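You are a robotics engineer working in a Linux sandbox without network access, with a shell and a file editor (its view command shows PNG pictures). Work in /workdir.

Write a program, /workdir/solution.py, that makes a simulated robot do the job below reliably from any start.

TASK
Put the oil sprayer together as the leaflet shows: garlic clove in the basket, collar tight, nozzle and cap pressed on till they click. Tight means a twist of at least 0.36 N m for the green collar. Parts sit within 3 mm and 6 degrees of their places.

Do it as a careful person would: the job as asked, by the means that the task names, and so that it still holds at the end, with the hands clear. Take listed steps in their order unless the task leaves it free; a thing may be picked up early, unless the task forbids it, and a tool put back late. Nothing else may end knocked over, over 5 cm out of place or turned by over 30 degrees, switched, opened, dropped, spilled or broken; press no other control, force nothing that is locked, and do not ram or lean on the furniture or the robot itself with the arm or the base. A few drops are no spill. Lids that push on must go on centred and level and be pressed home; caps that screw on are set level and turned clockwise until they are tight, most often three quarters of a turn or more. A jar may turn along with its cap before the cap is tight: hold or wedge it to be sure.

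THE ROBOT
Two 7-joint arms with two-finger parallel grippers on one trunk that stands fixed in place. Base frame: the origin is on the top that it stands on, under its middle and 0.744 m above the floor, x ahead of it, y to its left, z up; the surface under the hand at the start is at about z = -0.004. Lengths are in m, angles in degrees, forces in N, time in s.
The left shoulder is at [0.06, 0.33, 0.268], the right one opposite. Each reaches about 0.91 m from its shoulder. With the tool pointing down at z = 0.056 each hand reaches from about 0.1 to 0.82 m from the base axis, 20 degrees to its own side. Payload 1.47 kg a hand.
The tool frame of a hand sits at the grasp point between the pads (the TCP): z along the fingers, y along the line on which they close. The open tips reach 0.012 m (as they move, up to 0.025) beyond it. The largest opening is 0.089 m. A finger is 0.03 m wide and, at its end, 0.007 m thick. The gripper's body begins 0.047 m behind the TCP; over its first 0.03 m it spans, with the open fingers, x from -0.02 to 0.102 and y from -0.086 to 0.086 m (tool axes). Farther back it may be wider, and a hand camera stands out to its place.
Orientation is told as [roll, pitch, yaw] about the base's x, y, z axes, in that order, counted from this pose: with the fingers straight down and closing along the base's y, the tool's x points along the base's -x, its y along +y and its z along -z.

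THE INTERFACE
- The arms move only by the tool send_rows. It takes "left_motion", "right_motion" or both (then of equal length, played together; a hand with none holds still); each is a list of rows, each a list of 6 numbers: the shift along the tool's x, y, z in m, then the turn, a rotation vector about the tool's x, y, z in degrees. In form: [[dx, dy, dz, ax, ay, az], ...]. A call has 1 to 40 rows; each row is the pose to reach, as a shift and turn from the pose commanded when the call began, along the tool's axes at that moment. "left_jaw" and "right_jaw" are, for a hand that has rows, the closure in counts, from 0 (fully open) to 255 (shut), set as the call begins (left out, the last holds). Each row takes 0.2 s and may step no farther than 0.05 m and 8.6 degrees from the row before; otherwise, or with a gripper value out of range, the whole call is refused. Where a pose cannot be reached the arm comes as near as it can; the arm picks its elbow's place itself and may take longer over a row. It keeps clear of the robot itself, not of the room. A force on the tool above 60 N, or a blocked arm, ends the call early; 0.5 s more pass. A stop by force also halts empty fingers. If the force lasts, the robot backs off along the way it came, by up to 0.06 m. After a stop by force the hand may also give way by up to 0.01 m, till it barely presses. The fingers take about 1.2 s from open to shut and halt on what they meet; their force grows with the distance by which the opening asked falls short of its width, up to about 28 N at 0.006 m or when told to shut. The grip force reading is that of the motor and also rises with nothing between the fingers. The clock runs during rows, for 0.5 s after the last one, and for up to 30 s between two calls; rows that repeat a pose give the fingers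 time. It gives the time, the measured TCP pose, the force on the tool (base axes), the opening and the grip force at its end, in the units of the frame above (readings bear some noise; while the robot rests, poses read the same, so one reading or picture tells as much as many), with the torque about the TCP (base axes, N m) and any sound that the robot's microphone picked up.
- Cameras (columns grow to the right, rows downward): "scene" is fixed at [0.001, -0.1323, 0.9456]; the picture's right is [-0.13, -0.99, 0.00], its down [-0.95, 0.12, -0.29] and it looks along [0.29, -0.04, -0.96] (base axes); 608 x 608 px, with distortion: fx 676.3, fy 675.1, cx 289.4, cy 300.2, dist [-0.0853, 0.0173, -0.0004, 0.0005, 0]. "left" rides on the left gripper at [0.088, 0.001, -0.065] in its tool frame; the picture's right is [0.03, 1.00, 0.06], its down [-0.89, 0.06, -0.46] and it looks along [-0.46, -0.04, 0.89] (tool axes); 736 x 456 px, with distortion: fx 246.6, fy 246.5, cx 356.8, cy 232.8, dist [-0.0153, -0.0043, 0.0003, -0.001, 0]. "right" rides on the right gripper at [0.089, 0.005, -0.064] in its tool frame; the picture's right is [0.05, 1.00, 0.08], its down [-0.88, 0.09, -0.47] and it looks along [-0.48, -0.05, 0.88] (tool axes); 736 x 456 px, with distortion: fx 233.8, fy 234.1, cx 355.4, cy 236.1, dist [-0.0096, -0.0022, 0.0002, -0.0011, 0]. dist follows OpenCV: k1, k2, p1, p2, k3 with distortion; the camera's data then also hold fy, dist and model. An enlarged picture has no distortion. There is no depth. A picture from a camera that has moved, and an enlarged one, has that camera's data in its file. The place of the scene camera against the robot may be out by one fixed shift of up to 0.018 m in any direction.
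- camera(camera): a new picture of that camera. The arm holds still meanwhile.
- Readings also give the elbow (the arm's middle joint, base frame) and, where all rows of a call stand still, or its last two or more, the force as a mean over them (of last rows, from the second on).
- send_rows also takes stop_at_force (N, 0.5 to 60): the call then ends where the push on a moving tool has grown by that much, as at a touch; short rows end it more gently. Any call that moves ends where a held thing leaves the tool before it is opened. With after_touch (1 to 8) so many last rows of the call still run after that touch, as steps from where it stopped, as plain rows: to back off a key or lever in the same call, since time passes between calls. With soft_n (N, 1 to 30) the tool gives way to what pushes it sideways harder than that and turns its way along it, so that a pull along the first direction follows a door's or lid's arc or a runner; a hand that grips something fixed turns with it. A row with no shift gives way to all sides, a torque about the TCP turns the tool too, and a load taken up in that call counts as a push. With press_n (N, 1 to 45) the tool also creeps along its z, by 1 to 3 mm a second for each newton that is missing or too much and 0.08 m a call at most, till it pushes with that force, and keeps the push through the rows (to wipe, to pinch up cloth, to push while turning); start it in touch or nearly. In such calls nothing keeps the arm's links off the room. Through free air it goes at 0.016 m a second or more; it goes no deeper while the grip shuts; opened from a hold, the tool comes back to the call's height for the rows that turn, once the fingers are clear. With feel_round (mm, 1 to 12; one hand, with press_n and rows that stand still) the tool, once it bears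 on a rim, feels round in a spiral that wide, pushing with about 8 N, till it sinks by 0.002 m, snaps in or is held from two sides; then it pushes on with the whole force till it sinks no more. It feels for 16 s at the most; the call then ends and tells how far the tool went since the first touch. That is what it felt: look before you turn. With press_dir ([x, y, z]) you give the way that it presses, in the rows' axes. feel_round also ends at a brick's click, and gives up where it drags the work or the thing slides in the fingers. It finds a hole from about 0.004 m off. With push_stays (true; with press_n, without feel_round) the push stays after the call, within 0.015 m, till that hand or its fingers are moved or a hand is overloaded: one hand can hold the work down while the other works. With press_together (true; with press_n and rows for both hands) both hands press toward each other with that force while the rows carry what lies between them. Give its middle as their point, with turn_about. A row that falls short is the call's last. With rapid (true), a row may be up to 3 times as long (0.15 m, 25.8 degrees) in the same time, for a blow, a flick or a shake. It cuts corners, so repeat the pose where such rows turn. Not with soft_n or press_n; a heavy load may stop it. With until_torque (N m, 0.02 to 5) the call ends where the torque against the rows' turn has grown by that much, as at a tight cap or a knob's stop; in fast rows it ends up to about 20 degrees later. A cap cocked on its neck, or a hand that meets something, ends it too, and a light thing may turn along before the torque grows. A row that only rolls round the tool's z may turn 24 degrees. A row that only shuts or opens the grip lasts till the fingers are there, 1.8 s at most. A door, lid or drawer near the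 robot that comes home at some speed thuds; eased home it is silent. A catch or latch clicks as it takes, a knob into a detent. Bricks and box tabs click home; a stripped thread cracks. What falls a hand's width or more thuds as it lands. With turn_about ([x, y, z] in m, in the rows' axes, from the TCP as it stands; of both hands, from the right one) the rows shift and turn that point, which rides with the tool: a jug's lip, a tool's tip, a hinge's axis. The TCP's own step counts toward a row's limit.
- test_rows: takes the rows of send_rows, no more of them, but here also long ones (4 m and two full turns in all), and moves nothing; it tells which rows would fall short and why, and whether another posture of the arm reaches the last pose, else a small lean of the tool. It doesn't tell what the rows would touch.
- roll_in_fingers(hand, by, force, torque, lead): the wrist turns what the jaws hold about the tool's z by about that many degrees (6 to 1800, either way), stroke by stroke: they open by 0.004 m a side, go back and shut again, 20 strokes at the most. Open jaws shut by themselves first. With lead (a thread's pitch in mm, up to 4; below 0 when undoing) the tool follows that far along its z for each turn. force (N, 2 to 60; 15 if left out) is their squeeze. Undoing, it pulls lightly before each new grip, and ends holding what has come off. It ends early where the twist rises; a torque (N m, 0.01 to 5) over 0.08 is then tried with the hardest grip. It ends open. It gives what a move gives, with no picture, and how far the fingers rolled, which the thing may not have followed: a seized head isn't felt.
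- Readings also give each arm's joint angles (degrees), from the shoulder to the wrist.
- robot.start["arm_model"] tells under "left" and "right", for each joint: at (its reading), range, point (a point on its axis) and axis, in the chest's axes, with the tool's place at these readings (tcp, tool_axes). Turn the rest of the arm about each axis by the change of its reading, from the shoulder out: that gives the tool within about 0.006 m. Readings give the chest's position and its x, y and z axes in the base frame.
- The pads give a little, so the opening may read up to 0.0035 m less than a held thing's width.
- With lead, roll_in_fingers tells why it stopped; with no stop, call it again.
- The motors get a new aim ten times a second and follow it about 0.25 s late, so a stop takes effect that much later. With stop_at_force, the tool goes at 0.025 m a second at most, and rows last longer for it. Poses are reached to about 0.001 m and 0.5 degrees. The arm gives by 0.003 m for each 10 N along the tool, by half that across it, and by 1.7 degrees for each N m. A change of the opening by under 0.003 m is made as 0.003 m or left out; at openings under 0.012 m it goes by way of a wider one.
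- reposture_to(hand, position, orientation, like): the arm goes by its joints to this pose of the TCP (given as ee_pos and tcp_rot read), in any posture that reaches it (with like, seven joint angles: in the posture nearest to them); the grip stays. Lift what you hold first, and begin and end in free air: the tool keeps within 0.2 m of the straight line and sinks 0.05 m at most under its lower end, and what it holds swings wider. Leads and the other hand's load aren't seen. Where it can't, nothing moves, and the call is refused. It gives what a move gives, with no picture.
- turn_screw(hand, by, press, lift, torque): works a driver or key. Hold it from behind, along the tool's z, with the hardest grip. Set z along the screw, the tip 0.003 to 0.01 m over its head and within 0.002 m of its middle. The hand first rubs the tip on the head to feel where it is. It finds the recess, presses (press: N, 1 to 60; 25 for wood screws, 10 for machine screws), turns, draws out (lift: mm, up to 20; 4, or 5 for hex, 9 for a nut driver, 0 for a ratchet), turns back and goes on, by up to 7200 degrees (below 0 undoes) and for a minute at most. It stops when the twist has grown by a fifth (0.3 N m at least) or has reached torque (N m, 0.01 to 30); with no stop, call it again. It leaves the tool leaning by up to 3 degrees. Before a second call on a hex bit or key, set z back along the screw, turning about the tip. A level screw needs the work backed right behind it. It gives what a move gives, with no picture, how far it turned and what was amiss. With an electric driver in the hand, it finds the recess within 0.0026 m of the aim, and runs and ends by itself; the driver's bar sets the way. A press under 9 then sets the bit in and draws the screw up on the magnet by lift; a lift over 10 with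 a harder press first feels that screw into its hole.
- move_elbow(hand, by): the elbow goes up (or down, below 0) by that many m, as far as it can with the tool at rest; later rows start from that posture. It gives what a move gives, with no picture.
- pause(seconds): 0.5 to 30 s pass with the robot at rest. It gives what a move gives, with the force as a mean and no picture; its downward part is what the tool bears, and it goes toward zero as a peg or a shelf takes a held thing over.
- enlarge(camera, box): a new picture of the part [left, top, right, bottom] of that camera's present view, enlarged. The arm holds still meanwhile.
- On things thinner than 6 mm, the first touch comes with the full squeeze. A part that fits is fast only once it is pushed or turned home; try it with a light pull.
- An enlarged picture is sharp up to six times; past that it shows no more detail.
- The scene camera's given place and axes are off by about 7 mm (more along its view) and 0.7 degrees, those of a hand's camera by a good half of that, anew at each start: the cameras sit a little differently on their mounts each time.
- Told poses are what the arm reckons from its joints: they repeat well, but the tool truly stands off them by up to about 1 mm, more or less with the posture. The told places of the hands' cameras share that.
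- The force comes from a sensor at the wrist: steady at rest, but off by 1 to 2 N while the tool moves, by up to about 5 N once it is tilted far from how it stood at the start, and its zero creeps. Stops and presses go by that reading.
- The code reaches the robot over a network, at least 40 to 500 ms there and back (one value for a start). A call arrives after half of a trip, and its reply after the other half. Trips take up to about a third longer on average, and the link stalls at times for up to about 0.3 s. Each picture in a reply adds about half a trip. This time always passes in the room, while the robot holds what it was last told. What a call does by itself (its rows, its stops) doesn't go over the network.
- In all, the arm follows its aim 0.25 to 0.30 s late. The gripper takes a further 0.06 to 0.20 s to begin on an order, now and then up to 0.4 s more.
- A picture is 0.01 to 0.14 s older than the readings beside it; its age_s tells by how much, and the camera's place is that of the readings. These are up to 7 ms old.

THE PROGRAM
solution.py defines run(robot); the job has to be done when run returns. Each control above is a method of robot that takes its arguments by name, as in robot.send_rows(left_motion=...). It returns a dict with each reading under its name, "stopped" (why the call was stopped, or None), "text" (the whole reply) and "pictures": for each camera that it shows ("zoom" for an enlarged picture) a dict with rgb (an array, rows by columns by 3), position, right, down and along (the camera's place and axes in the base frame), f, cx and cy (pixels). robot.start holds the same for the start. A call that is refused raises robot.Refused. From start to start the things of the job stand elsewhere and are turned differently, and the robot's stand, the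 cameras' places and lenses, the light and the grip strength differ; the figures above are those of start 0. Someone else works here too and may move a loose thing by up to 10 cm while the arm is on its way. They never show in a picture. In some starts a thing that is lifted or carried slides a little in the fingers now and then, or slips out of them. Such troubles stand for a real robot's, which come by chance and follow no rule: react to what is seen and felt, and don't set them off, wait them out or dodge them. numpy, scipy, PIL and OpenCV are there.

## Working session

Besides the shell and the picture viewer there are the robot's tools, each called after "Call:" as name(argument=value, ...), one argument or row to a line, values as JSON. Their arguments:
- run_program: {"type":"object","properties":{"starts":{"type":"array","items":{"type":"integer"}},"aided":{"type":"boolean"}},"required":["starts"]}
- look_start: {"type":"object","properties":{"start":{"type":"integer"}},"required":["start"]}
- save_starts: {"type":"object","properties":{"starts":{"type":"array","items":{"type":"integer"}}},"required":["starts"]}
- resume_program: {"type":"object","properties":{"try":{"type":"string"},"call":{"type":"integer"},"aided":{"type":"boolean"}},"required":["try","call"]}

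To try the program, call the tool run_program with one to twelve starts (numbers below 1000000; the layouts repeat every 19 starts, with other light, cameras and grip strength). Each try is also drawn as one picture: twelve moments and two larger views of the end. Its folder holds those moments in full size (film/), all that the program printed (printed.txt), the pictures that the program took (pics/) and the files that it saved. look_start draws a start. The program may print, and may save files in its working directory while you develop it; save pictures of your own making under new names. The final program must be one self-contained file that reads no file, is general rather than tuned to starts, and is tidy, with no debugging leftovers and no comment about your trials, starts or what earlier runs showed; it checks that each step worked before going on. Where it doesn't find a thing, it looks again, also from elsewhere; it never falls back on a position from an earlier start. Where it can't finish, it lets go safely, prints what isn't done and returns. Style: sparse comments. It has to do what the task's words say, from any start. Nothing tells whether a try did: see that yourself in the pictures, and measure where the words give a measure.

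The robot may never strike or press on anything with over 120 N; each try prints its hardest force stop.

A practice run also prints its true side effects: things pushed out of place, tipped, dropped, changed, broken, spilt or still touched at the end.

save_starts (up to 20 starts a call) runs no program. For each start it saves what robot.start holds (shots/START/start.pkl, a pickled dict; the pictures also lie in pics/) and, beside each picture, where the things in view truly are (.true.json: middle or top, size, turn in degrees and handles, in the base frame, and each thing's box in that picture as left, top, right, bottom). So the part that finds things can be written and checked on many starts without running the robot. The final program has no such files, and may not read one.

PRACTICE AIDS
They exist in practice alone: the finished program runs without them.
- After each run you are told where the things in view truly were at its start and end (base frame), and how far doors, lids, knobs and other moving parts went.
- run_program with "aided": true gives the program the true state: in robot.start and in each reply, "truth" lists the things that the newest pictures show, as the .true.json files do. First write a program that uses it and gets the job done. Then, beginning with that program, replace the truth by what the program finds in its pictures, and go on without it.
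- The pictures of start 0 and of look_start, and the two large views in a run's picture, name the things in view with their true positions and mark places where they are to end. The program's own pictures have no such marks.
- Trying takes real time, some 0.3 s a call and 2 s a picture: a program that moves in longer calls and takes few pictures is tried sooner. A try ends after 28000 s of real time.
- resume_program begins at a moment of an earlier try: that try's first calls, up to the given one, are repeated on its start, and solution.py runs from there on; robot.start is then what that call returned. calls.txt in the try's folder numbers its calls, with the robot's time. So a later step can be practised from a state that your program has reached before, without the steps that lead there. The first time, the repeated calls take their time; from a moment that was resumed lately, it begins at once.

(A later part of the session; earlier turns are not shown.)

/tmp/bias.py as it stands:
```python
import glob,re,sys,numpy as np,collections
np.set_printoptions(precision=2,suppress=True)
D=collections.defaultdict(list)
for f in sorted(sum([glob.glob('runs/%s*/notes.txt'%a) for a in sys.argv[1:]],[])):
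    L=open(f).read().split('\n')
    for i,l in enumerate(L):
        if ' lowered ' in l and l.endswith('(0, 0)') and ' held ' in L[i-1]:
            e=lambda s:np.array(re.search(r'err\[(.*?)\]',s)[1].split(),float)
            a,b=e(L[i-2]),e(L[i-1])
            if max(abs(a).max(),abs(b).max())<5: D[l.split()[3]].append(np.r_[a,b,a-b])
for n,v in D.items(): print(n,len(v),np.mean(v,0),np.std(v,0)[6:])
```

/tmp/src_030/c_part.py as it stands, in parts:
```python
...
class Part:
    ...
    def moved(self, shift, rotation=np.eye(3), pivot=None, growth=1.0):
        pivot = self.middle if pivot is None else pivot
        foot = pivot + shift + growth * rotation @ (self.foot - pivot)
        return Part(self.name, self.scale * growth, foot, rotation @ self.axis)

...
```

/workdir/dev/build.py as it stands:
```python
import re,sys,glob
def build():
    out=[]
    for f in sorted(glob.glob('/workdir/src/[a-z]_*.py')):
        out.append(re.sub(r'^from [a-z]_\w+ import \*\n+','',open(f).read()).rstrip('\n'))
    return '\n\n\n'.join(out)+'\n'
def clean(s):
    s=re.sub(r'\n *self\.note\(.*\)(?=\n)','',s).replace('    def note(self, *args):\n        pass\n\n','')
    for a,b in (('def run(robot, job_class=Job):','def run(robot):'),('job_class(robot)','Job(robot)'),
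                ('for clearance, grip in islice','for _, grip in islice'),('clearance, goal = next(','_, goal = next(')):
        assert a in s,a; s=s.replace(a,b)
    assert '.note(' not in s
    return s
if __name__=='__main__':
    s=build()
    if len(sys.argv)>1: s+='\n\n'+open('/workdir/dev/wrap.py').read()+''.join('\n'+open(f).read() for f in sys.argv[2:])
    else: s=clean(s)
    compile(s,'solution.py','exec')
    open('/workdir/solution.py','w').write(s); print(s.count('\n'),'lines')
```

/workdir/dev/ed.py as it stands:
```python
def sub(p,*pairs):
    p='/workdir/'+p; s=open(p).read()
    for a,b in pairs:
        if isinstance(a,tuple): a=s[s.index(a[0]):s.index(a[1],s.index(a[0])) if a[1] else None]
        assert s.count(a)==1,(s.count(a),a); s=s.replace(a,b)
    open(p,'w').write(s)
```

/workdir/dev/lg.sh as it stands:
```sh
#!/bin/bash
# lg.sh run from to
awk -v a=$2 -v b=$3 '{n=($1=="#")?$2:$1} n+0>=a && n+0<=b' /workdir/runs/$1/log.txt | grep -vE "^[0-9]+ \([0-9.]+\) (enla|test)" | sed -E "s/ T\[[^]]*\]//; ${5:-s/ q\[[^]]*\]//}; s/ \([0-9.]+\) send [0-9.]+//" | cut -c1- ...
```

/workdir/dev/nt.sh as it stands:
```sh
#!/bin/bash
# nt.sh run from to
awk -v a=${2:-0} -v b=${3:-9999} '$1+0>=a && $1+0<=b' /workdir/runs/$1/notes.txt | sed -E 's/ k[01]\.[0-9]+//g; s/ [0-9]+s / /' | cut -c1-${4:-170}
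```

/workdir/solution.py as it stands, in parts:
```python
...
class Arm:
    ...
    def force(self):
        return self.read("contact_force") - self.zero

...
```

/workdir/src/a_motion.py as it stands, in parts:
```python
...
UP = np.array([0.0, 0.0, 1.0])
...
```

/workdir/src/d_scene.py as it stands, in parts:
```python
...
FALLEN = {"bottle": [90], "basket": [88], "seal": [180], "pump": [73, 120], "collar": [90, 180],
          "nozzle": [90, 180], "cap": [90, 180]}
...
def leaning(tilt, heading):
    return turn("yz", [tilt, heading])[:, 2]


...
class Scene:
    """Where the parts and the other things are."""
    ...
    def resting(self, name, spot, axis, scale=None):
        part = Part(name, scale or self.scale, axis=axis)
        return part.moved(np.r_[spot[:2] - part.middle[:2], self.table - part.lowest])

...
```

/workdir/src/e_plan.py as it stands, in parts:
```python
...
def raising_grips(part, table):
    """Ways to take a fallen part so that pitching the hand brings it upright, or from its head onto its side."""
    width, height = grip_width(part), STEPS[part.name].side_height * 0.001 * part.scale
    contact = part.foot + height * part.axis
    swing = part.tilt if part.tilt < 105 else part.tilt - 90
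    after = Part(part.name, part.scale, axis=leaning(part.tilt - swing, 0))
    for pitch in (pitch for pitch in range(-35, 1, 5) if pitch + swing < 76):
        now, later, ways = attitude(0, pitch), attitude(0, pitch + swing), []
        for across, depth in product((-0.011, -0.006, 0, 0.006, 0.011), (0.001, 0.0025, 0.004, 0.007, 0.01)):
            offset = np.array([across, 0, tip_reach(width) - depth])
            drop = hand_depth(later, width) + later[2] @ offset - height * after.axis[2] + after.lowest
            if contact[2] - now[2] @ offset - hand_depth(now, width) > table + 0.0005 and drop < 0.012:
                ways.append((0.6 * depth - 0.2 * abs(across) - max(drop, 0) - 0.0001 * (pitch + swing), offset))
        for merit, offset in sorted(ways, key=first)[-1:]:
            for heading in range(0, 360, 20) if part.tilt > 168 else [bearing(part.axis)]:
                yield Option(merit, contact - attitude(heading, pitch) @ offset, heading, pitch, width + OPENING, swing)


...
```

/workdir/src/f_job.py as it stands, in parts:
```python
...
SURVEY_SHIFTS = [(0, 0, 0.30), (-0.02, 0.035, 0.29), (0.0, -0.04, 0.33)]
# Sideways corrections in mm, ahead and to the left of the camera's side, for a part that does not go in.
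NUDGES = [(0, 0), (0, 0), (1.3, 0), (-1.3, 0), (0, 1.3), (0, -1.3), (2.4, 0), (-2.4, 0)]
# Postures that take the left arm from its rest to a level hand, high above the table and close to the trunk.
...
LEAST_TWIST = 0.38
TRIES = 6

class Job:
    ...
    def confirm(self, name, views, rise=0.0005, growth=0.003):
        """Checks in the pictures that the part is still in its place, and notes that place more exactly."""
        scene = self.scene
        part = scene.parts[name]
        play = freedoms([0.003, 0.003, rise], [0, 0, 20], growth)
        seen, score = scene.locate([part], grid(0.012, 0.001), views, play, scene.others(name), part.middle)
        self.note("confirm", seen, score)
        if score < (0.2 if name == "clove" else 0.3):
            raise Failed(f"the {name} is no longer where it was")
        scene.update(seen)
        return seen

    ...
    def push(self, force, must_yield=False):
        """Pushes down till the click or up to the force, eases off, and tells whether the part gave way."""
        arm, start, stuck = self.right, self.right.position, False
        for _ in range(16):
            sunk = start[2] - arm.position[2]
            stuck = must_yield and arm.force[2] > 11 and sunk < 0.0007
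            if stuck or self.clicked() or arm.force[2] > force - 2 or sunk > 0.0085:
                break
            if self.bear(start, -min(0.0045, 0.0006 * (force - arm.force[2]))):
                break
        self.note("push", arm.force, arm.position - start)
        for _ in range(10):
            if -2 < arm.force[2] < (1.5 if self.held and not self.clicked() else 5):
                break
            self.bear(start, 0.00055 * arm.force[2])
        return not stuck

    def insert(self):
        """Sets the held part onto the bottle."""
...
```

```bash
cd /workdir && for n in 64 159 508 584 629 690; do dev/lg.sh 040_start114 $((n-2)) $n 150 | grep -v '^#'; echo; done;  dev/nt.sh 040_start99 55 400 110 | grep -E "TROUBLE|grip|examine" | sed -E 's/err.*//';  for n in 64 108 222; do dev/lg.sh 040_start99 $((n-1)) $n 150 | grep -v '^#'; echo; done; cat /tmp/sl.py | head -30
```

```text
62 r [225.8 -134.4 120.3] [0.1 -0.1 -150.0] F[0.0 0.5 0.1] g52.0   basket 225 -135 49 y9.0 t0
63 r [225.2 -134.1 120.4] [0.1 0.0 -150.1] F[0.3 0.3 0.0] g40.4   basket 225 -134 49 y9.0 t0
64 r [225.2 -134.8 195.0] [-0.1 0.3 -150.0] F[0.2 -0.3 -0.7] g8.4 row 5: the held thing left the tool  basket 163 -154 17 y-34.0 t86

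157 r [299.4 -480.0 119.1] [0.1 0.4 149.6] F[-0.1 -0.1 0.3] g40.8   basket 300 -481 49 y63.0 t0
158 r [299.9 -480.3 262.2] [0.1 0.4 149.7] F[0.0 -0.1 -0.4] g40.4   basket 300 -481 193 y68.0 t0
159 r [296.7 -414.5 262.6] [0.4 0.5 153.2] F[-0.1 0.2 -0.4] g22.0 row 4: the held thing left the tool {'heard': 'thud'} basket 238 -523 25 y111.0 t76

506 r [207.0 -407.4 32.8] [0.1 -16.9 149.9] F[0.0 0.4 0.4] g41.6   cap 201 -404 15 y-159.0 t0
507 r [206.7 -408.3 220.9] [0.1 -16.9 150.0] F[0.0 0.6 -0.2] g41.6   cap 200 -405 203 y-159.0 t0
508 r [272.1 -389.0 220.8] [-0.1 -17.1 150.2] F[0.1 0.4 0.4] g14.4 row 6: the held thing left the tool {'heard': 'thud, thud'} cap 182 -309 17 y-146.0

582 r [301.3 -310.0 32.0] [0.7 61.1 -84.8] F[2.1 0.1 0.1] g41.3 row 4: touch  cap 301 -301 17 y173.0 t6
583 r [301.1 -310.0 67.6] [0.6 61.1 -84.9] F[2.1 0.1 -0.5] g41.3   cap 301 -301 53 y173.0 t6
584 r [300.8 -378.2 67.3] [0.1 0.4 -85.5] F[-0.5 0.3 0.1] g16.4 row 14: the held thing left the tool  cap 288 -317 15 y-174.0 t180

627 r [291.5 -310.0 25.9] [-0.3 -30.1 -119.8] F[-1.3 1.3 1.8] g41.3   cap 288 -317 15 y-174.0 t180
628 r [291.4 -309.7 64.3] [-0.3 -30.1 -119.8] F[-1.1 1.3 1.1] g41.3   cap 288 -316 54 y-174.0 t180
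629 r [275.7 -424.5 64.0] [0.2 -0.7 -119.8] F[-0.1 0.6 0.6] g0.0 row 7: the held thing left the tool  cap 279 -361 15 y162.0 t180

688 r [283.1 -356.9 25.8] [0.4 -25.1 -140.0] F[-0.7 1.1 1.4] g41.3   cap 279 -361 15 y163.0 t180
689 r [283.2 -357.4 63.8] [0.4 -25.0 -140.0] F[-0.7 1.1 0.6] g41.3   cap 279 -361 53 y163.0 t180
690 r [295.0 -429.1 63.1] [0.1 64.4 -119.7] F[2.7 0.2 -0.3] g28.1 row 15: the held thing left the tool  cap 259 -461 15 y144.0 t0

56 examine bottle tilt 0.2 (0) 
58 grip 0.025 [410.0 -57.1 125.1] h40 p0 g53 s0 D
64 TROUBLE the part slipped out of the fingers
100 examine basket tilt 0.1 (0) 
102 grip 0.025 [412.7 -54.7 124.6] h40 p0 g53 s0 D
108 TROUBLE the part slipped out of the fingers
146 examine basket tilt 87.8 (88) 
149 grip 0.003809 [397.5 -176.0 31.9] h-92 p-30 g46 s88
172 examine basket tilt 0.1 (0) 
174 grip 0.025 [280.3 -500.2 124.6] h-40 p0 g53 s0 D
194 grip 0.01789 [268.7 -68.6 27.5] h7 p0 g29 s0 D
216 grip 0.01395 [325.9 -394.5 25.7] h0 p0 g53 s0 D
222 TROUBLE the part slipped out of the fingers
258 examine seal tilt 0.3 (0) 
260 grip 0.01627 [327.3 -393.9 25.4] h10 p0 g54 s0 D
286 examine pump tilt 73.6 (73) 
289 grip 0.01432 [328.4 -178.6 37.3] h-27 p0 g52 s0
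310 examine pump tilt 74.0 (74) 
312 grip 0.02258 [302.9 -411.3 31.9] h73 p-15 g52 s74
313 TROUBLE the pump is no longer where it was
348 examine pump tilt 73.9 (74) 
350 grip 0.009494 [303.2 -410.3 31.7] h73 p-20 g52 s74
373 examine pump tilt 0.2 (0) 
375 grip 0.025 [300.1 -520.5 70.5] h-40 p0 g27 s0 D
396 grip -0.0009 [197.2 -263.7 27.9] h-20 p-24 g65 s0 D
63 r [409.3 -56.4 124.7] [0.0 -0.3 -139.7] F[0.2 0.0 0.3] g41.5   basket 409 -57 54 y155.0 t0
64 r [408.8 -56.5 196.7] [0.1 -0.2 -139.7] F[0.2 0.2 -0.3] g0.0 row 5: the held thing left the tool  basket 413 -54 56 y151.0 t1

107 r [413.0 -54.7 124.7] [0.1 0.4 -140.0] F[0.3 0.0 0.6] g41.3   basket 412 -55 54 y151.0 t0
108 r [413.3 -55.0 269.7] [-0.2 0.2 -140.0] F[0.1 -0.3 -0.2] g27.6 row 9: the held thing left the tool {'heard': 'thud'} basket 410 -155 25 y176.0 t95

221 r [325.7 -394.6 25.1] [-0.2 -0.1 179.7] F[0.1 0.0 0.0] g41.5   seal 325 -394 5 y177.0 t0
222 r [325.4 -394.2 101.6] [-0.2 -0.1 179.6] F[0.3 0.2 0.3] g38.4 row 5: the held thing left the tool  seal 327 -394 5 y154.0 t0

import re,glob,numpy as np
for d in sorted(glob.glob('runs/02[5-9]_*')+glob.glob('runs/03[023]_*')):
    try: L=open(d+'/notes.txt').read().split('\n')
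    except: continue
    o=[];part=''
    for l in L:
        m=re.search(r'confirm (\w+)',l)
        if m and 'grip' in prev: part=m[1]
        m=re.search(r'held (\w+) .*tilt (\S+).* moved\[(.*)\]',l)
        if m:
            v=np.array(m[3].split(),float)
            if abs(v[2])>1.6 or np.hypot(*v[:2])>2.5 or float(m[2])>4: o.append('%s t%s %s'%(m[1],m[2],v))
        if 'slipped' in l:
            n=l.split()[0]; g=[x for x in open(d+'/log.txt') if x.startswith(n+' ')][0]
            o.append('SLIP %s z%s %s'%(part,re.search(r'\[\S+ \S+ (\S+)\]',g)[1],(re.search(r'row \d+',g) or [''])[0]))
        prev=l
    if o: print(d[5:],'; '.join(o)[:230])
```

```bash
cd /workdir && cat > /tmp/rg.py <<'EOF'
import sys; sys.path.insert(0,'/workdir/src')
from f_job import *
for n,T in FALLEN.items():
    for t in T:
        if n=='seal': continue
        o=[]
        for k in (.92,1.08):
            for dz in (-.0012,0,.001):
                sc=Scene(); sc.table=0; sc.scale=k
                p=sc.resting(n,np.array([.3,-.3]),leaning(t-.1,0)).moved(dz*UP)
                G=list(raising_grips(p,0)); g=max(G,key=first) if G else None
                o.append('%s(%d) %.0f'%(g.pitch,len({x.pitch for x in G}),g.merit*1e3) if g else 'NONE')
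        print(n,t,' | '.join(o))
EOF
python /tmp/rg.py; dev/nt.sh 040_start99 308 314 200; dev/nt.sh 040_start114 660 683 200;  dev/nt.sh 040_start114 720 736 200
```

```text
bottle 90 -35(5) 1 | -35(5) 1 | -35(5) 1 | -35(5) 1 | -35(5) 1 | -35(5) 1
basket 88 -25(5) -0 | -30(5) 0 | -35(5) 1 | -35(5) 1 | -35(5) 1 | -35(5) 1
pump 73 -25(8) 1 | -35(8) 2 | -35(8) 2 | -35(8) 2 | -35(8) 2 | -35(8) 2
pump 120 -35(8) 5 | -25(8) 6 | -30(8) 6 | -35(8) 7 | -35(8) 7 | -35(8) 7
collar 90 -35(5) -1 | -35(5) -1 | -35(5) -1 | -35(5) -1 | -35(5) -1 | -35(5) -1
collar 180 -35(5) -1 | -25(5) -0 | -35(5) 1 | -35(5) 1 | -35(5) 1 | -35(5) 1
nozzle 90 -30(2) -16 | -20(5) -14 | -25(5) -11 | -20(5) -13 | -20(5) -8 | -30(5) -8
nozzle 180 NONE | -30(1) -18 | -20(3) -16 | -30(2) -17 | -20(4) -15 | -25(5) -11
cap 90 -35(5) 1 | -35(5) 1 | -35(5) 1 | -35(5) 1 | -35(5) 1 | -35(5) 1
cap 180 -30(5) -2 | -35(5) -1 | -30(5) 0 | -30(5) 0 | -35(5) 1 | -35(5) 1
310 examine pump tilt 74.0 (74) err[0.1 -0.3 -0.0] 0.3378
312 grip 0.02258 [302.9 -411.3 31.9] h73 p-15 g52 s74
313 confirm pump tilt 74.0 (74) err[0.3 -0.1 -0.1] 0.2747
313 TROUBLE the pump is no longer where it was
667 examine cap tilt 179.5 (180) err[1.1 0.5 0.7] 0.4037
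674 examine cap tilt 179.5 (180) err[1.1 0.4 0.7] 0.4037
681 examine cap tilt 179.5 (180) err[1.1 -0.4 0.7] 0.4037
683 grip 0.01482 [282.6 -356.3 25.6] h40 p-25 g54 s89
720 SURVEY table -0.0032 k 0.995 true -0.0040 1.000 missing [] bottle tilt 0.0 (0) err[-0.2 -1.2 3.6]
720 STEP install cap
726 examine cap tilt 0.1 (0) err[0.4 0.7 0.7] 0.4153
733 examine cap tilt 0.1 (0) err[0.7 0.3 0.7] 0.4153
736 grip 0.025 [258.5 -460.4 33.8] h-30 p0 g54 s0 D
```

```bash
cd /workdir && cat > /tmp/e.py <<'EOF'
import sys; sys.path.insert(0,'/workdir/dev')
from ed import sub
sub('src/e_plan.py',
('''    contact = part.foot + height * part.axis
    swing =''','''    if part.tilt > 168:
        height = min(height, part.height - height)
    contact = part.foot + height * part.axis + max(table - part.lowest, 0) * UP
    swing ='''),
('(-0.011, -0.006, 0, 0.006, 0.011)','(-0.011, -0.006, 0, 0.003, 0.006, 0.011)'))
sub('src/f_job.py',
('''TRIES = 6''','''TRIES = 10'''),
('''# Sideways corrections in mm, ahead and to the left of the camera's side, for a part that does not go in.
NUDGES = [(0, 0), (0, 0), (1.3, 0), (-1.3, 0), (0, 1.3), (0, -1.3), (2.4, 0), (-2.4, 0)]''',
'''# Aims in mm, ahead and to the left of the camera's side, that are tried in turn till a part goes in.
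NUDGES = [(-0.6, 0), (-0.6, 0), (-1.9, 0), (0.7, 0), (-0.6, 1.3), (-0.6, -1.3), (-3, 0), (1.8, 0)]'''),
('''        if score < (0.2 if name == "clove" else 0.3):''','''        if score < (0.3 if part.tilt < 12 else 0.2):'''),
('''arm.force[2] > force - 2 or sunk > 0.0085:''','''arm.force[2] > force - 2 or sunk > (0.0065 if self.held else 0.0085):'''),
)
EOF
python /tmp/e.py; python /tmp/rg.py | grep -E "180|nozzle"; sed -i "s/l.endswith('(0, 0)')/l.endswith(('(0, 0)','(-0.6, 0)'))/" /tmp/bias.py; python dev/build.py; python -m pyflakes solution.py 2>&1 | head; awk 'length>120' solution.py | wc -l; cp solution.py dev/final_v1.py
```

```text
collar 180 -35(5) -0 | -35(5) -0 | -35(5) 1 | -35(5) 1 | -35(5) 1 | -35(5) 1
nozzle 90 -30(5) -13 | -30(5) -13 | -25(5) -11 | -20(5) -8 | -20(5) -8 | -30(5) -8
nozzle 180 -30(5) -12 | -30(5) -12 | -35(5) -10 | -25(5) -7 | -25(5) -7 | -25(5) -7
cap 180 -35(5) 1 | -35(5) 1 | -35(5) 1 | -35(5) 1 | -35(5) 1 | -35(5) 1
1694 lines
python3.13: No module named pyflakes
0
```

Call:
run_program(
  starts=[120,121,122,123,124,125,126,127,128,129,130,131],
)

```text
start 120: the program ran to its end; ended at 507 s after 299 calls; force stops 0; side effects: none; picture: runs/041_start120/film.png
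truly, at the start (base frame, m): garlic oil bottle middle [0.206, -0.14, 0.05], turned 159.0 degrees; infuser basket middle [0.395, -0.058, 0.045], turned -47.0 degrees; peeled garlic clove middle [0.287, -0.217, -0.001], turned 54.0 degrees; blue seal middle [0.242, 0.0, -0.003], turned -109.0 degrees; white pump middle [0.229, -0.251, 0.027], turned -98.0 degrees; green collar middle [0.314, -0.381, 0.007], turned 97.0 degrees; green nozzle middle [0.35, -0.319, 0.0], turned -61.0 degrees; steel cap middle [0.2, -0.341, 0.011], turned 99.0 degrees; threaded spindle middle [0.39, 0.034, 0.043], turned 65.0 degrees; gas ring leaflet middle [0.46, -0.706, 0.13], turned -98.0 degrees; pump holder middle [0.324, -0.093, 0.003], turned -95.0 degrees; spindle holder middle [0.39, 0.034, 0.006], turned -115.0 degrees; oil sprayer leaflet middle [0.528, -0.237, 0.13], turned -95.0 degrees; black thumb nut middle [0.318, 0.073, 0.0], turned 79.0 degrees; bronze washer middle [0.248, 0.063, -0.006], turned -103.0 degrees; bronze press head middle [0.274, 0.144, 0.005], turned 81.0 degrees
truly, at the end (base frame, m): garlic oil bottle middle [0.201, -0.141, 0.05], turned 155.0 degrees; infuser basket middle [0.201, -0.141, 0.058], turned -44.0 degrees; peeled garlic clove middle [0.201, -0.142, 0.016], turned 83.0 degrees; blue seal middle [0.201, -0.14, 0.111], turned -113.0 degrees; white pump middle [0.201, -0.14, 0.112], turned -85.0 degrees; green collar middle [0.201, -0.141, 0.114], turned 144.0 degrees; green nozzle middle [0.201, -0.14, 0.146], turned -62.0 degrees; steel cap middle [0.201, -0.141, 0.142], turned 99.0 degrees; gas ring leaflet middle [0.46, -0.706, 0.13], turned -98.0 degrees; fettuccine die middle [0.294, 0.448, 0.0], turned -138.0 degrees; white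 piston middle [0.278, 0.515, 0.007], turned -87.0 degrees; pasta press stand middle [0.318, 0.279, 0.036], turned -95.0 degrees; oil sprayer leaflet middle [0.528, -0.237, 0.13], turned -95.0 degrees; pasta press leaflet middle [0.568, 0.211, 0.13], turned -95.0 degrees

start 121: the program ran to its end; ended at 562 s after 306 calls; force stops 0; side effects: none; picture: runs/041_start121/film.png
truly, at the start (base frame, m): garlic oil bottle middle [0.296, -0.433, 0.051], turned 162.0 degrees; infuser basket middle [0.353, -0.513, 0.046], turned -16.0 degrees; peeled garlic clove middle [0.361, -0.334, -0.001], turned 31.0 degrees; blue seal middle [0.375, -0.237, -0.002], turned 27.0 degrees; white pump middle [0.185, -0.36, 0.028], turned -18.0 degrees; green collar middle [0.229, -0.587, 0.008], turned -175.0 degrees; green nozzle middle [0.258, -0.375, 0.001], turned -144.0 degrees; steel cap middle [0.229, -0.463, 0.012], turned 64.0 degrees; threaded spindle middle [0.318, -0.095, 0.052], turned 80.0 degrees; pasta press leaflet middle [0.486, 0.108, 0.131], turned -86.0 degrees; spindle holder middle [0.318, -0.095, 0.008], turned -100.0 degrees; red hand grip middle [0.3, 0.018, -0.001], turned -101.0 degrees; black thumb nut middle [0.242, -0.076, 0.001], turned 94.0 degrees; bronze press head middle [0.2, 0.001, 0.007], turned 94.0 degrees; bronze washer middle [0.207, -0.11, -0.006], turned -110.0 degrees; pasta press stand middle [0.266, 0.153, 0.036], turned -79.0 degrees
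truly, at the end (base frame, m): garlic oil bottle middle [0.241, -0.178, 0.051], turned 164.0 degrees; infuser basket middle [0.241, -0.179, 0.06], turned -17.0 degrees; peeled garlic clove middle [0.237, -0.177, 0.017], turned 74.0 degrees; blue seal middle [0.241, -0.179, 0.113], turned 5.0 degrees; white pump middle [0.241, -0.179, 0.114], turned -19.0 degrees; green collar middle [0.241, -0.178, 0.117], turned 164.0 degrees; green nozzle middle [0.241, -0.179, 0.149], turned -144.0 degrees; steel cap middle [0.241, -0.178, 0.145], turned 64.0 degrees; oil sprayer leaflet middle [0.521, -0.34, 0.131], turned -86.0 degrees; white piston middle [0.188, 0.332, 0.008], turned -71.0 degrees; pump holder middle [0.298, -0.245, 0.02], turned -81.0 degrees; gas ring leaflet middle [0.539, -0.798, 0.131], turned -84.0 degrees; fettuccine die middle [0.157, 0.257, 0.0], turned -89.0 degrees; pasta press stand middle [0.266, 0.153, 0.036], turned -79.0 degrees; pasta press leaflet middle [0.486, 0.108, 0.131], turned -86.0 degrees

start 122: the program ran to its end; ended at 582 s after 321 calls; force stops 0; side effects: none; picture: runs/041_start122/film.png
truly, at the start (base frame, m): garlic oil bottle middle [0.382, -0.486, 0.062], turned -31.0 degrees; infuser basket middle [0.383, -0.33, 0.056], turned -113.0 degrees; peeled garlic clove middle [0.239, -0.189, 0.006], turned -20.0 degrees; blue seal middle [0.21, -0.293, 0.005], turned -28.0 degrees; white pump middle [0.383, -0.207, 0.037], turned 121.0 degrees; green collar middle [0.219, -0.464, 0.016], turned -170.0 degrees; green nozzle middle [0.284, -0.413, 0.008], turned 157.0 degrees; steel cap middle [0.345, -0.408, 0.02], turned -28.0 degrees; pasta press leaflet middle [0.522, 0.076, 0.131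], turned -89.0 degrees; threaded spindle middle [0.362, -0.128, 0.058], turned 90.0 degrees; spindle holder middle [0.362, -0.128, 0.015], turned -90.0 degrees; red hand grip middle [0.345, 0.0, 0.006], turned -118.0 degrees; oil sprayer leaflet middle [0.532, -0.374, 0.131], turned -89.0 degrees; bronze press head middle [0.258, -0.021, 0.014], turned 128.0 degrees; pasta press stand middle [0.323, 0.136, 0.043], turned -92.0 degrees; black thumb nut middle [0.286, -0.141, 0.008], turned 141.0 degrees
truly, at the end (base frame, m): garlic oil bottle middle [0.283, -0.4, 0.062], turned -32.0 degrees; infuser basket middle [0.283, -0.4, 0.071], turned -111.0 degrees; peeled garlic clove middle [0.284, -0.4, 0.026], turned -32.0 degrees; white pump middle [0.283, -0.399, 0.129], turned 50.0 degrees; green collar middle [0.283, -0.4, 0.132], turned -47.0 degrees; green nozzle middle [0.283, -0.399, 0.167], turned 146.0 degrees; steel cap middle [0.283, -0.4, 0.163], turned -28.0 degrees; oil sprayer leaflet middle [0.532, -0.374, 0.131], turned -89.0 degrees; white piston middle [0.233, 0.359, 0.013], turned -125.0 degrees; fettuccine die middle [0.269, 0.277, 0.007], turned -77.0 degrees; pump holder middle [0.313, -0.254, 0.01], turned -89.0 degrees; gas ring leaflet middle [0.504, -0.828, 0.131], turned -89.0 degrees; pasta press stand middle [0.323, 0.136, 0.043], turned -92.0 degrees

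start 123: the program ran to its end; ended at 965 s after 476 calls; force stops 0; side effects: none; picture: runs/041_start123/film.png
truly, at the start (base frame, m): garlic oil bottle middle [0.328, -0.412, 0.051], turned -98.0 degrees; infuser basket middle [0.423, -0.208, 0.045], turned 165.0 degrees; peeled garlic clove middle [0.332, -0.485, 0.0], turned -20.0 degrees; blue seal middle [0.255, -0.213, -0.002], turned -114.0 degrees; white pump middle [0.217, -0.407, 0.028], turned -154.0 degrees; green collar middle [0.185, -0.56, 0.009], turned -107.0 degrees; green nozzle middle [0.317, -0.354, 0.001], turned 35.0 degrees; steel cap middle [0.37, -0.591, 0.012], turned -92.0 degrees; pasta press leaflet middle [0.6, 0.062, 0.128], turned -96.0 degrees; threaded spindle middle [0.398, -0.102, 0.052], turned 97.0 degrees; red hand grip middle [0.42, 0.002, 0.001], turned -70.0 degrees; spindle holder middle [0.398, -0.102, 0.009], turned -83.0 degrees; bronze press head middle [0.332, 0.01, 0.008], turned 78.0 degrees; pasta press stand middle [0.393, 0.15, 0.033], turned -95.0 degrees; black thumb nut middle [0.328, -0.094, 0.002], turned 41.0 degrees; bronze washer middle [0.274, -0.083, -0.004], turned -117.0 degrees
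truly, at the end (base frame, m): garlic oil bottle middle [0.198, -0.143, 0.051], turned -100.0 degrees; infuser basket middle [0.198, -0.143, 0.059], turned 159.0 degrees; peeled garlic clove middle [0.197, -0.143, 0.017], turned 18.0 degrees; blue seal middle [0.198, -0.143, 0.11], turned -62.0 degrees; white pump middle [0.198, -0.143, 0.111], turned -75.0 degrees; green collar middle [0.198, -0.143, 0.114], turned 144.0 degrees; green nozzle middle [0.198, -0.143, 0.146], turned 44.0 degrees; steel cap middle [0.198, -0.143, 0.143], turned 8.0 degrees; oil sprayer leaflet middle [0.554, -0.385, 0.128], turned -96.0 degrees; white piston middle [0.31, 0.363, 0.009], turned -98.0 degrees; fettuccine die middle [0.266, 0.273, 0.001], turned -129.0 degrees; pump holder middle [0.334, -0.248, 0.004], turned -89.0 degrees; gas ring leaflet middle [0.511, -0.84, 0.128], turned -96.0 degrees; pasta press stand middle [0.393, 0.15, 0.033], turned -95.0 degrees
Trouble: the part slipped out of the fingers.
Trouble: the nozzle is no longer where it was.
Trouble: the part slipped out of the fingers.

start 124: the program ran to its end; ended at 606 s after 335 calls; force stops 0; side effects: none; picture: runs/041_start124/film.png
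truly, at the start (base frame, m): garlic oil bottle middle [0.283, -0.261, 0.052], turned -98.0 degrees; infuser basket middle [0.393, -0.099, 0.047], turned 76.0 degrees; peeled garlic clove middle [0.439, -0.119, 0.003], turned -175.0 degrees; blue seal middle [0.284, -0.09, 0.001], turned 16.0 degrees; white pump middle [0.355, -0.357, 0.03], turned -85.0 degrees; green collar middle [0.388, -0.416, 0.011], turned -38.0 degrees; green nozzle middle [0.254, -0.433, 0.004], turned 123.0 degrees; steel cap middle [0.233, -0.345, 0.014], turned -38.0 degrees; threaded spindle middle [0.418, -0.036, 0.055], turned 84.0 degrees; oil sprayer leaflet middle [0.548, -0.335, 0.119], turned -95.0 degrees; spindle holder middle [0.418, -0.036, 0.012], turned -96.0 degrees; pasta press leaflet middle [0.591, 0.122, 0.119], turned -97.0 degrees; red hand grip middle [0.436, 0.058, 0.003], turned -113.0 degrees; black thumb nut middle [0.348, -0.039, 0.005], turned 90.0 degrees; bronze press head middle [0.349, 0.059, 0.011], turned 96.0 degrees; bronze washer middle [0.292, -0.029, -0.002], turned -92.0 degrees
truly, at the end (base frame, m): garlic oil bottle middle [0.284, -0.255, 0.052], turned -99.0 degrees; infuser basket middle [0.284, -0.255, 0.06], turned 59.0 degrees; peeled garlic clove middle [0.282, -0.252, 0.02], turned -159.0 degrees; blue seal middle [0.284, -0.255, 0.11], turned 1.0 degrees; white pump middle [0.284, -0.255, 0.111], turned -67.0 degrees; green collar middle [0.284, -0.255, 0.114], turned 99.0 degrees; steel cap middle [0.284, -0.255, 0.141], turned -38.0 degrees; white piston middle [0.357, 0.353, 0.011], turned -100.0 degrees; fettuccine die middle [0.299, 0.316, 0.003], turned -59.0 degrees; oil sprayer leaflet middle [0.548, -0.335, 0.119],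 turned -95.0 degrees; gas ring leaflet middle [0.533, -0.766, 0.119], turned -96.0 degrees; pasta press stand middle [0.394, 0.198, 0.037], turned -60.0 degrees; pump holder middle [0.394, -0.233, 0.006], turned -96.0 degrees
Trouble: the nozzle is no longer where it was.

start 125: the program ran to its end; ended at 492 s after 278 calls; force stops 0; side effects: none; picture: runs/041_start125/film.png
truly, at the start (base frame, m): garlic oil bottle middle [0.267, -0.328, 0.053], turned 148.0 degrees; infuser basket middle [0.264, -0.175, 0.048], turned -137.0 degrees; peeled garlic clove middle [0.422, -0.298, 0.003], turned 91.0 degrees; blue seal middle [0.403, -0.388, 0.001], turned -140.0 degrees; white pump middle [0.373, -0.311, 0.03], turned 25.0 degrees; green collar middle [0.397, -0.527, 0.012], turned 87.0 degrees; green nozzle middle [0.301, -0.067, 0.004], turned -169.0 degrees; steel cap middle [0.286, -0.415, 0.015], turned -102.0 degrees; threaded spindle middle [0.392, -0.045, 0.049], turned 82.0 degrees; spindle holder middle [0.392, -0.045, 0.01], turned -98.0 degrees; black thumb nut middle [0.332, 0.006, 0.004], turned 134.0 degrees; bronze washer middle [0.27, -0.003, -0.001], turned -91.0 degrees; bronze press head middle [0.303, 0.065, 0.01], turned 102.0 degrees; red hand grip middle [0.39, 0.058, 0.003], turned -75.0 degrees; pump holder middle [0.353, -0.19, 0.007], turned -96.0 degrees; oil sprayer leaflet middle [0.583, -0.303, 0.135], turned -90.0 degrees
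truly, at the end (base frame, m): garlic oil bottle middle [0.269, -0.326, 0.053], turned 146.0 degrees; infuser basket middle [0.269, -0.326, 0.061], turned -170.0 degrees; peeled garlic clove middle [0.27, -0.327, 0.02], turned 106.0 degrees; blue seal middle [0.27, -0.326, 0.112], turned -144.0 degrees; white pump middle [0.269, -0.326, 0.113], turned 22.0 degrees; green collar middle [0.269, -0.326, 0.115], turned -147.0 degrees; green nozzle middle [0.269, -0.326, 0.146], turned -160.0 degrees; steel cap middle [0.269, -0.326, 0.143], turned -102.0 degrees; white piston middle [0.297, 0.415, 0.011], turned -97.0 degrees; fettuccine die middle [0.282, 0.33, 0.004], turned -60.0 degrees; gas ring leaflet middle [0.584, -0.743, 0.135], turned -90.0 degrees; oil sprayer leaflet middle [0.583, -0.303, 0.135], turned -90.0 degrees; pasta press stand middle [0.35, 0.201, 0.039], turned -76.0 degrees; pump holder middle [0.353, -0.19, 0.007], turned -96.0 degrees

start 126: the program ran to its end; ended at 699 s after 363 calls; force stops 0; side effects: none; picture: runs/041_start126/film.png
truly, at the start (base frame, m): garlic oil bottle middle [0.365, -0.325, 0.06], turned 61.0 degrees; infuser basket middle [0.253, -0.125, 0.054], turned -166.0 degrees; peeled garlic clove middle [0.265, -0.494, 0.006], turned -15.0 degrees; blue seal middle [0.245, -0.31, 0.004], turned -122.0 degrees; white pump middle [0.392, -0.418, 0.036], turned -84.0 degrees; green collar middle [0.45, -0.458, 0.015], turned -97.0 degrees; green nozzle middle [0.288, -0.452, 0.007], turned 94.0 degrees; steel cap middle [0.437, -0.291, 0.019], turned 123.0 degrees; threaded spindle middle [0.407, -0.04, 0.051], turned 111.0 degrees; black thumb nut middle [0.311, -0.076, 0.007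], turned 100.0 degrees; bronze press head middle [0.286, 0.034, 0.012], turned 85.0 degrees; spindle holder middle [0.407, -0.04, 0.013], turned -69.0 degrees; bronze washer middle [0.308, -0.026, 0.001], turned -139.0 degrees; red hand grip middle [0.376, 0.044, 0.005], turned -99.0 degrees; oil sprayer leaflet middle [0.592, -0.309, 0.132], turned -85.0 degrees; pump holder middle [0.362, -0.19, 0.01], turned -71.0 degrees
truly, at the end (base frame, m): garlic oil bottle middle [0.373, -0.305, 0.06], turned 62.0 degrees; infuser basket middle [0.374, -0.305, 0.069], turned 152.0 degrees; peeled garlic clove middle [0.376, -0.304, 0.025], turned 40.0 degrees; blue seal middle [0.374, -0.305, 0.124], turned -147.0 degrees; white pump middle [0.373, -0.305, 0.125], turned -74.0 degrees; green collar middle [0.373, -0.305, 0.127], turned 101.0 degrees; green nozzle middle [0.373, -0.305, 0.161], turned 92.0 degrees; steel cap middle [0.373, -0.305, 0.157], turned 36.0 degrees; white piston middle [0.227, 0.397, 0.013], turned -79.0 degrees; fettuccine die middle [0.263, 0.287, 0.007], turned -39.0 degrees; oil sprayer leaflet middle [0.592, -0.309, 0.132], turned -85.0 degrees; pasta press stand middle [0.333, 0.168, 0.041], turned -63.0 degrees; gas ring leaflet middle [0.637, -0.757, 0.132], turned -83.0 degrees; pump holder middle [0.362, -0.19, 0.01], turned -71.0 degrees
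Trouble: the collar is no longer where it was.

start 127: the program ran to its end; ended at 739 s after 368 calls; force stops 0; side effects: none; picture: runs/041_start127/film.png
truly, at the start (base frame, m): garlic oil bottle middle [0.21, -0.275, 0.052], turned 2.0 degrees; infuser basket middle [0.372, -0.152, 0.047], turned 156.0 degrees; peeled garlic clove middle [0.303, -0.41, -0.001], turned 133.0 degrees; blue seal middle [0.213, -0.133, -0.003], turned -64.0 degrees; white pump middle [0.232, -0.371, 0.028], turned 8.0 degrees; green collar middle [0.351, -0.333, 0.008], turned -100.0 degrees; green nozzle middle [0.209, -0.438, 0.0], turned 78.0 degrees; steel cap middle [0.295, -0.487, 0.012], turned -55.0 degrees; threaded spindle middle [0.365, -0.04, 0.049], turned 78.0 degrees; pasta press leaflet middle [0.523, 0.125, 0.119], turned -92.0 degrees; spindle holder middle [0.365, -0.04, 0.007], turned -102.0 degrees; red hand grip middle [0.338, 0.054, -0.001], turned -114.0 degrees; black thumb nut middle [0.26, -0.008, 0.0], turned 80.0 degrees; pump holder middle [0.293, -0.191, 0.003], turned -92.0 degrees; oil sprayer leaflet middle [0.507, -0.341, 0.119], turned -91.0 degrees; bronze press head middle [0.226, 0.053, 0.006], turned 88.0 degrees
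truly, at the end (base frame, m): garlic oil bottle middle [0.177, -0.12, 0.052], turned 1.0 degrees; infuser basket middle [0.176, -0.12, 0.061], turned -175.0 degrees; peeled garlic clove middle [0.176, -0.12, 0.017], turned -114.0 degrees; blue seal middle [0.176, -0.12, 0.115], turned -50.0 degrees; white pump middle [0.176, -0.12, 0.116], turned 72.0 degrees; green collar middle [0.177, -0.12, 0.119], turned -136.0 degrees; green nozzle middle [0.176, -0.12, 0.153], turned 88.0 degrees; steel cap middle [0.177, -0.12, 0.148], turned -55.0 degrees; oil sprayer leaflet middle [0.507, -0.341, 0.119], turned -91.0 degrees; gas ring leaflet middle [0.484, -0.764, 0.119], turned -92.0 degrees; white piston middle [0.171, 0.388, 0.006], turned -65.0 degrees; fettuccine die middle [0.161, 0.314, -0.001], turned -53.0 degrees; pasta press stand middle [0.282, 0.202, 0.031], turned -103.0 degrees; pump holder middle [0.293, -0.191, 0.003], turned -92.0 degrees

start 128: the program ran to its end; ended at 1888 s after 897 calls; force stops 0; side effects: none; picture: runs/041_start128/film.png
truly, at the start (base frame, m): garlic oil bottle middle [0.245, -0.177, 0.057], turned -150.0 degrees; infuser basket middle [0.388, -0.252, 0.052], turned -16.0 degrees; peeled garlic clove middle [0.356, -0.473, 0.004], turned 178.0 degrees; blue seal middle [0.385, -0.315, 0.003], turned -56.0 degrees; white pump middle [0.234, -0.073, 0.033], turned -39.0 degrees; green collar middle [0.286, -0.352, 0.013], turned -94.0 degrees; green nozzle middle [0.226, -0.367, 0.006], turned -156.0 degrees; steel cap middle [0.202, -0.444, 0.017], turned -106.0 degrees; threaded spindle middle [0.373, 0.003, 0.052], turned 103.0 degrees; spindle holder middle [0.373, 0.003, 0.012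], turned -77.0 degrees; oil sprayer leaflet middle [0.526, -0.3, 0.129], turned -96.0 degrees; pump holder middle [0.336, -0.144, 0.008], turned -97.0 degrees; black thumb nut middle [0.297, -0.017, 0.006], turned 108.0 degrees; pasta press leaflet middle [0.572, 0.142, 0.129], turned -95.0 degrees; gas ring leaflet middle [0.47, -0.773, 0.129], turned -91.0 degrees; red hand grip middle [0.413, 0.094, 0.004], turned -75.0 degrees
truly, at the end (base frame, m): garlic oil bottle middle [0.242, -0.179, 0.057], turned -151.0 degrees; infuser basket middle [0.242, -0.179, 0.066], turned 7.0 degrees; peeled garlic clove middle [0.24, -0.179, 0.023], turned -146.0 degrees; blue seal middle [0.243, -0.179, 0.12], turned 32.0 degrees; white pump middle [0.242, -0.179, 0.121], turned 142.0 degrees; green collar middle [0.242, -0.179, 0.123], turned 109.0 degrees; green nozzle middle [0.242, -0.179, 0.156], turned -157.0 degrees; steel cap middle [0.085, -0.634, 0.017], turned -99.0 degrees; white piston middle [0.286, 0.449, 0.012], turned -150.0 degrees; gas ring leaflet middle [0.47, -0.773, 0.129], turned -91.0 degrees; fettuccine die middle [0.319, 0.345, 0.005], turned -96.0 degrees; oil sprayer leaflet middle [0.526, -0.3, 0.129], turned -96.0 degrees; pasta press stand middle [0.326, 0.223, 0.039], turned -91.0 degrees
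Trouble: the pump is no longer where it was.
Trouble: the part slipped out of the fingers.
Trouble: the part slipped out of the fingers.
Trouble: the part slipped out of the fingers.
Trouble: the part slipped out of the fingers.
Trouble: the cap was not found.
Trouble: the cap was not found.
Trouble: the cap was not found.
Trouble: the cap was not found.
Trouble: the cap was not found.
Trouble: the cap was not found.
Trouble: the cap was not found.
Trouble: the cap was not found.
Trouble: the cap was not found.
Not done: cap fitted

start 129: the program ran to its end; ended at 483 s after 273 calls; force stops 0; side effects: none; picture: runs/041_start129/film.png
truly, at the start (base frame, m): garlic oil bottle middle [0.301, -0.407, 0.047], turned 88.0 degrees; infuser basket middle [0.388, -0.354, 0.042], turned -158.0 degrees; peeled garlic clove middle [0.294, -0.151, -0.002], turned 90.0 degrees; blue seal middle [0.304, -0.321, -0.004], turned -66.0 degrees; white pump middle [0.444, -0.199, 0.029], turned 173.0 degrees; green collar middle [0.317, -0.507, 0.006], turned 33.0 degrees; green nozzle middle [0.443, -0.566, -0.001], turned -146.0 degrees; steel cap middle [0.431, -0.415, 0.01], turned 84.0 degrees; threaded spindle middle [0.44, -0.114, 0.05], turned 89.0 degrees; bronze press head middle [0.339, -0.032, 0.006], turned 96.0 degrees; bronze washer middle [0.311, -0.104, -0.006], turned -89.0 degrees; black thumb nut middle [0.373, -0.142, 0.0], turned 77.0 degrees; spindle holder middle [0.44, -0.114, 0.007], turned -91.0 degrees; pasta press stand middle [0.399, 0.11, 0.03], turned -54.0 degrees; red hand grip middle [0.469, -0.03, -0.002], turned -45.0 degrees; oil sprayer leaflet middle [0.604, -0.379, 0.117], turned -94.0 degrees
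truly, at the end (base frame, m): garlic oil bottle middle [0.299, -0.407, 0.047], turned 85.0 degrees; infuser basket middle [0.299, -0.406, 0.055], turned -176.0 degrees; peeled garlic clove middle [0.297, -0.407, 0.015], turned -15.0 degrees; blue seal middle [0.299, -0.406, 0.105], turned -75.0 degrees; white pump middle [0.299, -0.406, 0.106], turned 167.0 degrees; green collar middle [0.299, -0.407, 0.108], turned 59.0 degrees; green nozzle middle [0.299, -0.406, 0.139], turned -116.0 degrees; steel cap middle [0.299, -0.407, 0.135], turned 83.0 degrees; white piston middle [0.369, 0.353, 0.005], turned -118.0 degrees; oil sprayer leaflet middle [0.604, -0.379, 0.117], turned -94.0 degrees; fettuccine die middle [0.347, 0.235, -0.001], turned -90.0 degrees; pump holder middle [0.432, -0.226, 0.001], turned -105.0 degrees

start 130: the program ran to its end; ended at 573 s after 325 calls; force stops 0; side effects: none; picture: runs/041_start130/film.png
truly, at the start (base frame, m): garlic oil bottle middle [0.271, -0.216, 0.059], turned -105.0 degrees; infuser basket middle [0.263, -0.125, 0.054], turned 88.0 degrees; peeled garlic clove middle [0.453, -0.258, 0.006], turned -60.0 degrees; blue seal middle [0.323, -0.328, 0.005], turned -111.0 degrees; white pump middle [0.434, -0.143, 0.035], turned 71.0 degrees; green collar middle [0.303, -0.419, 0.015], turned -102.0 degrees; green nozzle middle [0.332, -0.487, 0.008], turned -164.0 degrees; steel cap middle [0.383, -0.463, 0.019], turned 88.0 degrees; threaded spindle middle [0.398, -0.048, 0.059], turned 89.0 degrees; spindle holder middle [0.398, -0.048, 0.015], turned -91.0 degrees; pump holder middle [0.363, -0.176, 0.028], turned -66.0 degrees; black thumb nut middle [0.33, -0.014, 0.008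], turned 92.0 degrees; red hand grip middle [0.401, 0.045, 0.006], turned -106.0 degrees; bronze press head middle [0.292, 0.044, 0.014], turned 89.0 degrees; bronze washer middle [0.274, -0.049, 0.002], turned -96.0 degrees; pasta press leaflet middle [0.566, 0.128, 0.132], turned -94.0 degrees
truly, at the end (base frame, m): garlic oil bottle middle [0.27, -0.215, 0.059], turned -107.0 degrees; infuser basket middle [0.271, -0.215, 0.068], turned 88.0 degrees; peeled garlic clove middle [0.272, -0.215, 0.025], turned -64.0 degrees; blue seal middle [0.271, -0.215, 0.122], turned -112.0 degrees; white pump middle [0.27, -0.215, 0.123], turned 39.0 degrees; green collar middle [0.27, -0.215, 0.125], turned -107.0 degrees; green nozzle middle [0.27, -0.215, 0.158], turned -144.0 degrees; steel cap middle [0.27, -0.215, 0.155], turned 127.0 degrees; white piston middle [0.324, 0.429, 0.015], turned -126.0 degrees; fettuccine die middle [0.306, 0.334, 0.008], turned -133.0 degrees; oil sprayer leaflet middle [0.577, -0.315, 0.132], turned -92.0 degrees; gas ring leaflet middle [0.572, -0.766, 0.132], turned -91.0 degrees; pasta press stand middle [0.332, 0.173, 0.037], turned -91.0 degrees; pump holder middle [0.363, -0.176, 0.028], turned -66.0 degrees
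Trouble: the collar is no longer where it was.

start 131: the program ran to its end; ended at 525 s after 291 calls; force stops 1, the hardest at 60 N; side effects: none; picture: runs/041_start131/film.png
truly, at the start (base frame, m): garlic oil bottle middle [0.281, -0.15, 0.057], turned 48.0 degrees; infuser basket middle [0.255, -0.35, 0.051], turned 94.0 degrees; peeled garlic clove middle [0.383, -0.366, 0.005], turned 13.0 degrees; blue seal middle [0.444, -0.136, 0.003], turned 179.0 degrees; white pump middle [0.452, -0.343, 0.033], turned 32.0 degrees; green collar middle [0.359, -0.46, 0.014], turned -172.0 degrees; green nozzle middle [0.269, -0.273, 0.006], turned 59.0 degrees; steel cap middle [0.309, -0.415, 0.017], turned -115.0 degrees; threaded spindle middle [0.412, -0.018, 0.053], turned 68.0 degrees; spindle holder middle [0.412, -0.018, 0.013], turned -112.0 degrees; black thumb nut middle [0.341, 0.004, 0.006], turned 60.0 degrees; bronze washer middle [0.291, -0.051, 0.0], turned -43.0 degrees; red hand grip middle [0.404, 0.081, 0.005], turned -117.0 degrees; pump holder middle [0.367, -0.176, 0.009], turned -91.0 degrees; bronze press head middle [0.279, 0.086, 0.012], turned 103.0 degrees; pasta press leaflet middle [0.575, 0.166, 0.131], turned -88.0 degrees
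truly, at the end (base frame, m): garlic oil bottle middle [0.283, -0.147, 0.057], turned 47.0 degrees; infuser basket middle [0.283, -0.147, 0.065], turned 93.0 degrees; peeled garlic clove middle [0.285, -0.148, 0.023], turned 43.0 degrees; blue seal middle [0.283, -0.147, 0.118], turned 157.0 degrees; white pump middle [0.284, -0.147, 0.119], turned 60.0 degrees; green collar middle [0.283, -0.147, 0.122], turned -66.0 degrees; green nozzle middle [0.283, -0.147, 0.154], turned 52.0 degrees; steel cap middle [0.283, -0.147, 0.151], turned -115.0 degrees; fettuccine die middle [0.315, 0.36, 0.005], turned -128.0 degrees; white piston middle [0.222, 0.405, 0.013], turned -64.0 degrees; gas ring leaflet middle [0.603, -0.723, 0.131], turned -88.0 degrees; pasta press stand middle [0.37, 0.199, 0.038], turned -89.0 degrees; oil sprayer leaflet middle [0.597, -0.272, 0.131], turned -88.0 degrees; pasta press leaflet middle [0.575, 0.166, 0.131], turned -88.0 degrees
```

```bash
cd /workdir && for d in runs/041_*; do echo "${d##*start}: $(cat $d/printed.txt | tr '\n' '|')"; done; ls runs/041_start120
```

```text
120: 
121: 
122: 
123: Trouble: the part slipped out of the fingers.|Trouble: the nozzle is no longer where it was.|Trouble: the part slipped out of the fingers.|
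124: Trouble: the nozzle is no longer where it was.|
125: 
126: Trouble: the collar is no longer where it was.|
127: 
128: Trouble: the pump is no longer where it was.|Trouble: the part slipped out of the fingers.|Trouble: the part slipped out of the fingers.|Trouble: the part slipped out of the fingers.|Trouble: the part slipped out of the fingers.|Trouble: the cap was not found.|Trouble: the cap was not found.|Trouble: the cap was not found.|Trouble: the cap was not found.|Trouble: the cap was not found.|Trouble: the cap was not found.|Trouble: the cap was not found.|Trouble: the cap was not found.|Trouble: the cap was not found.|Not done: cap fitted|
129: 
130: Trouble: the collar is no longer where it was.|
131: 
calls.txt
film
film.png
pics
printed.txt
solution.py
```

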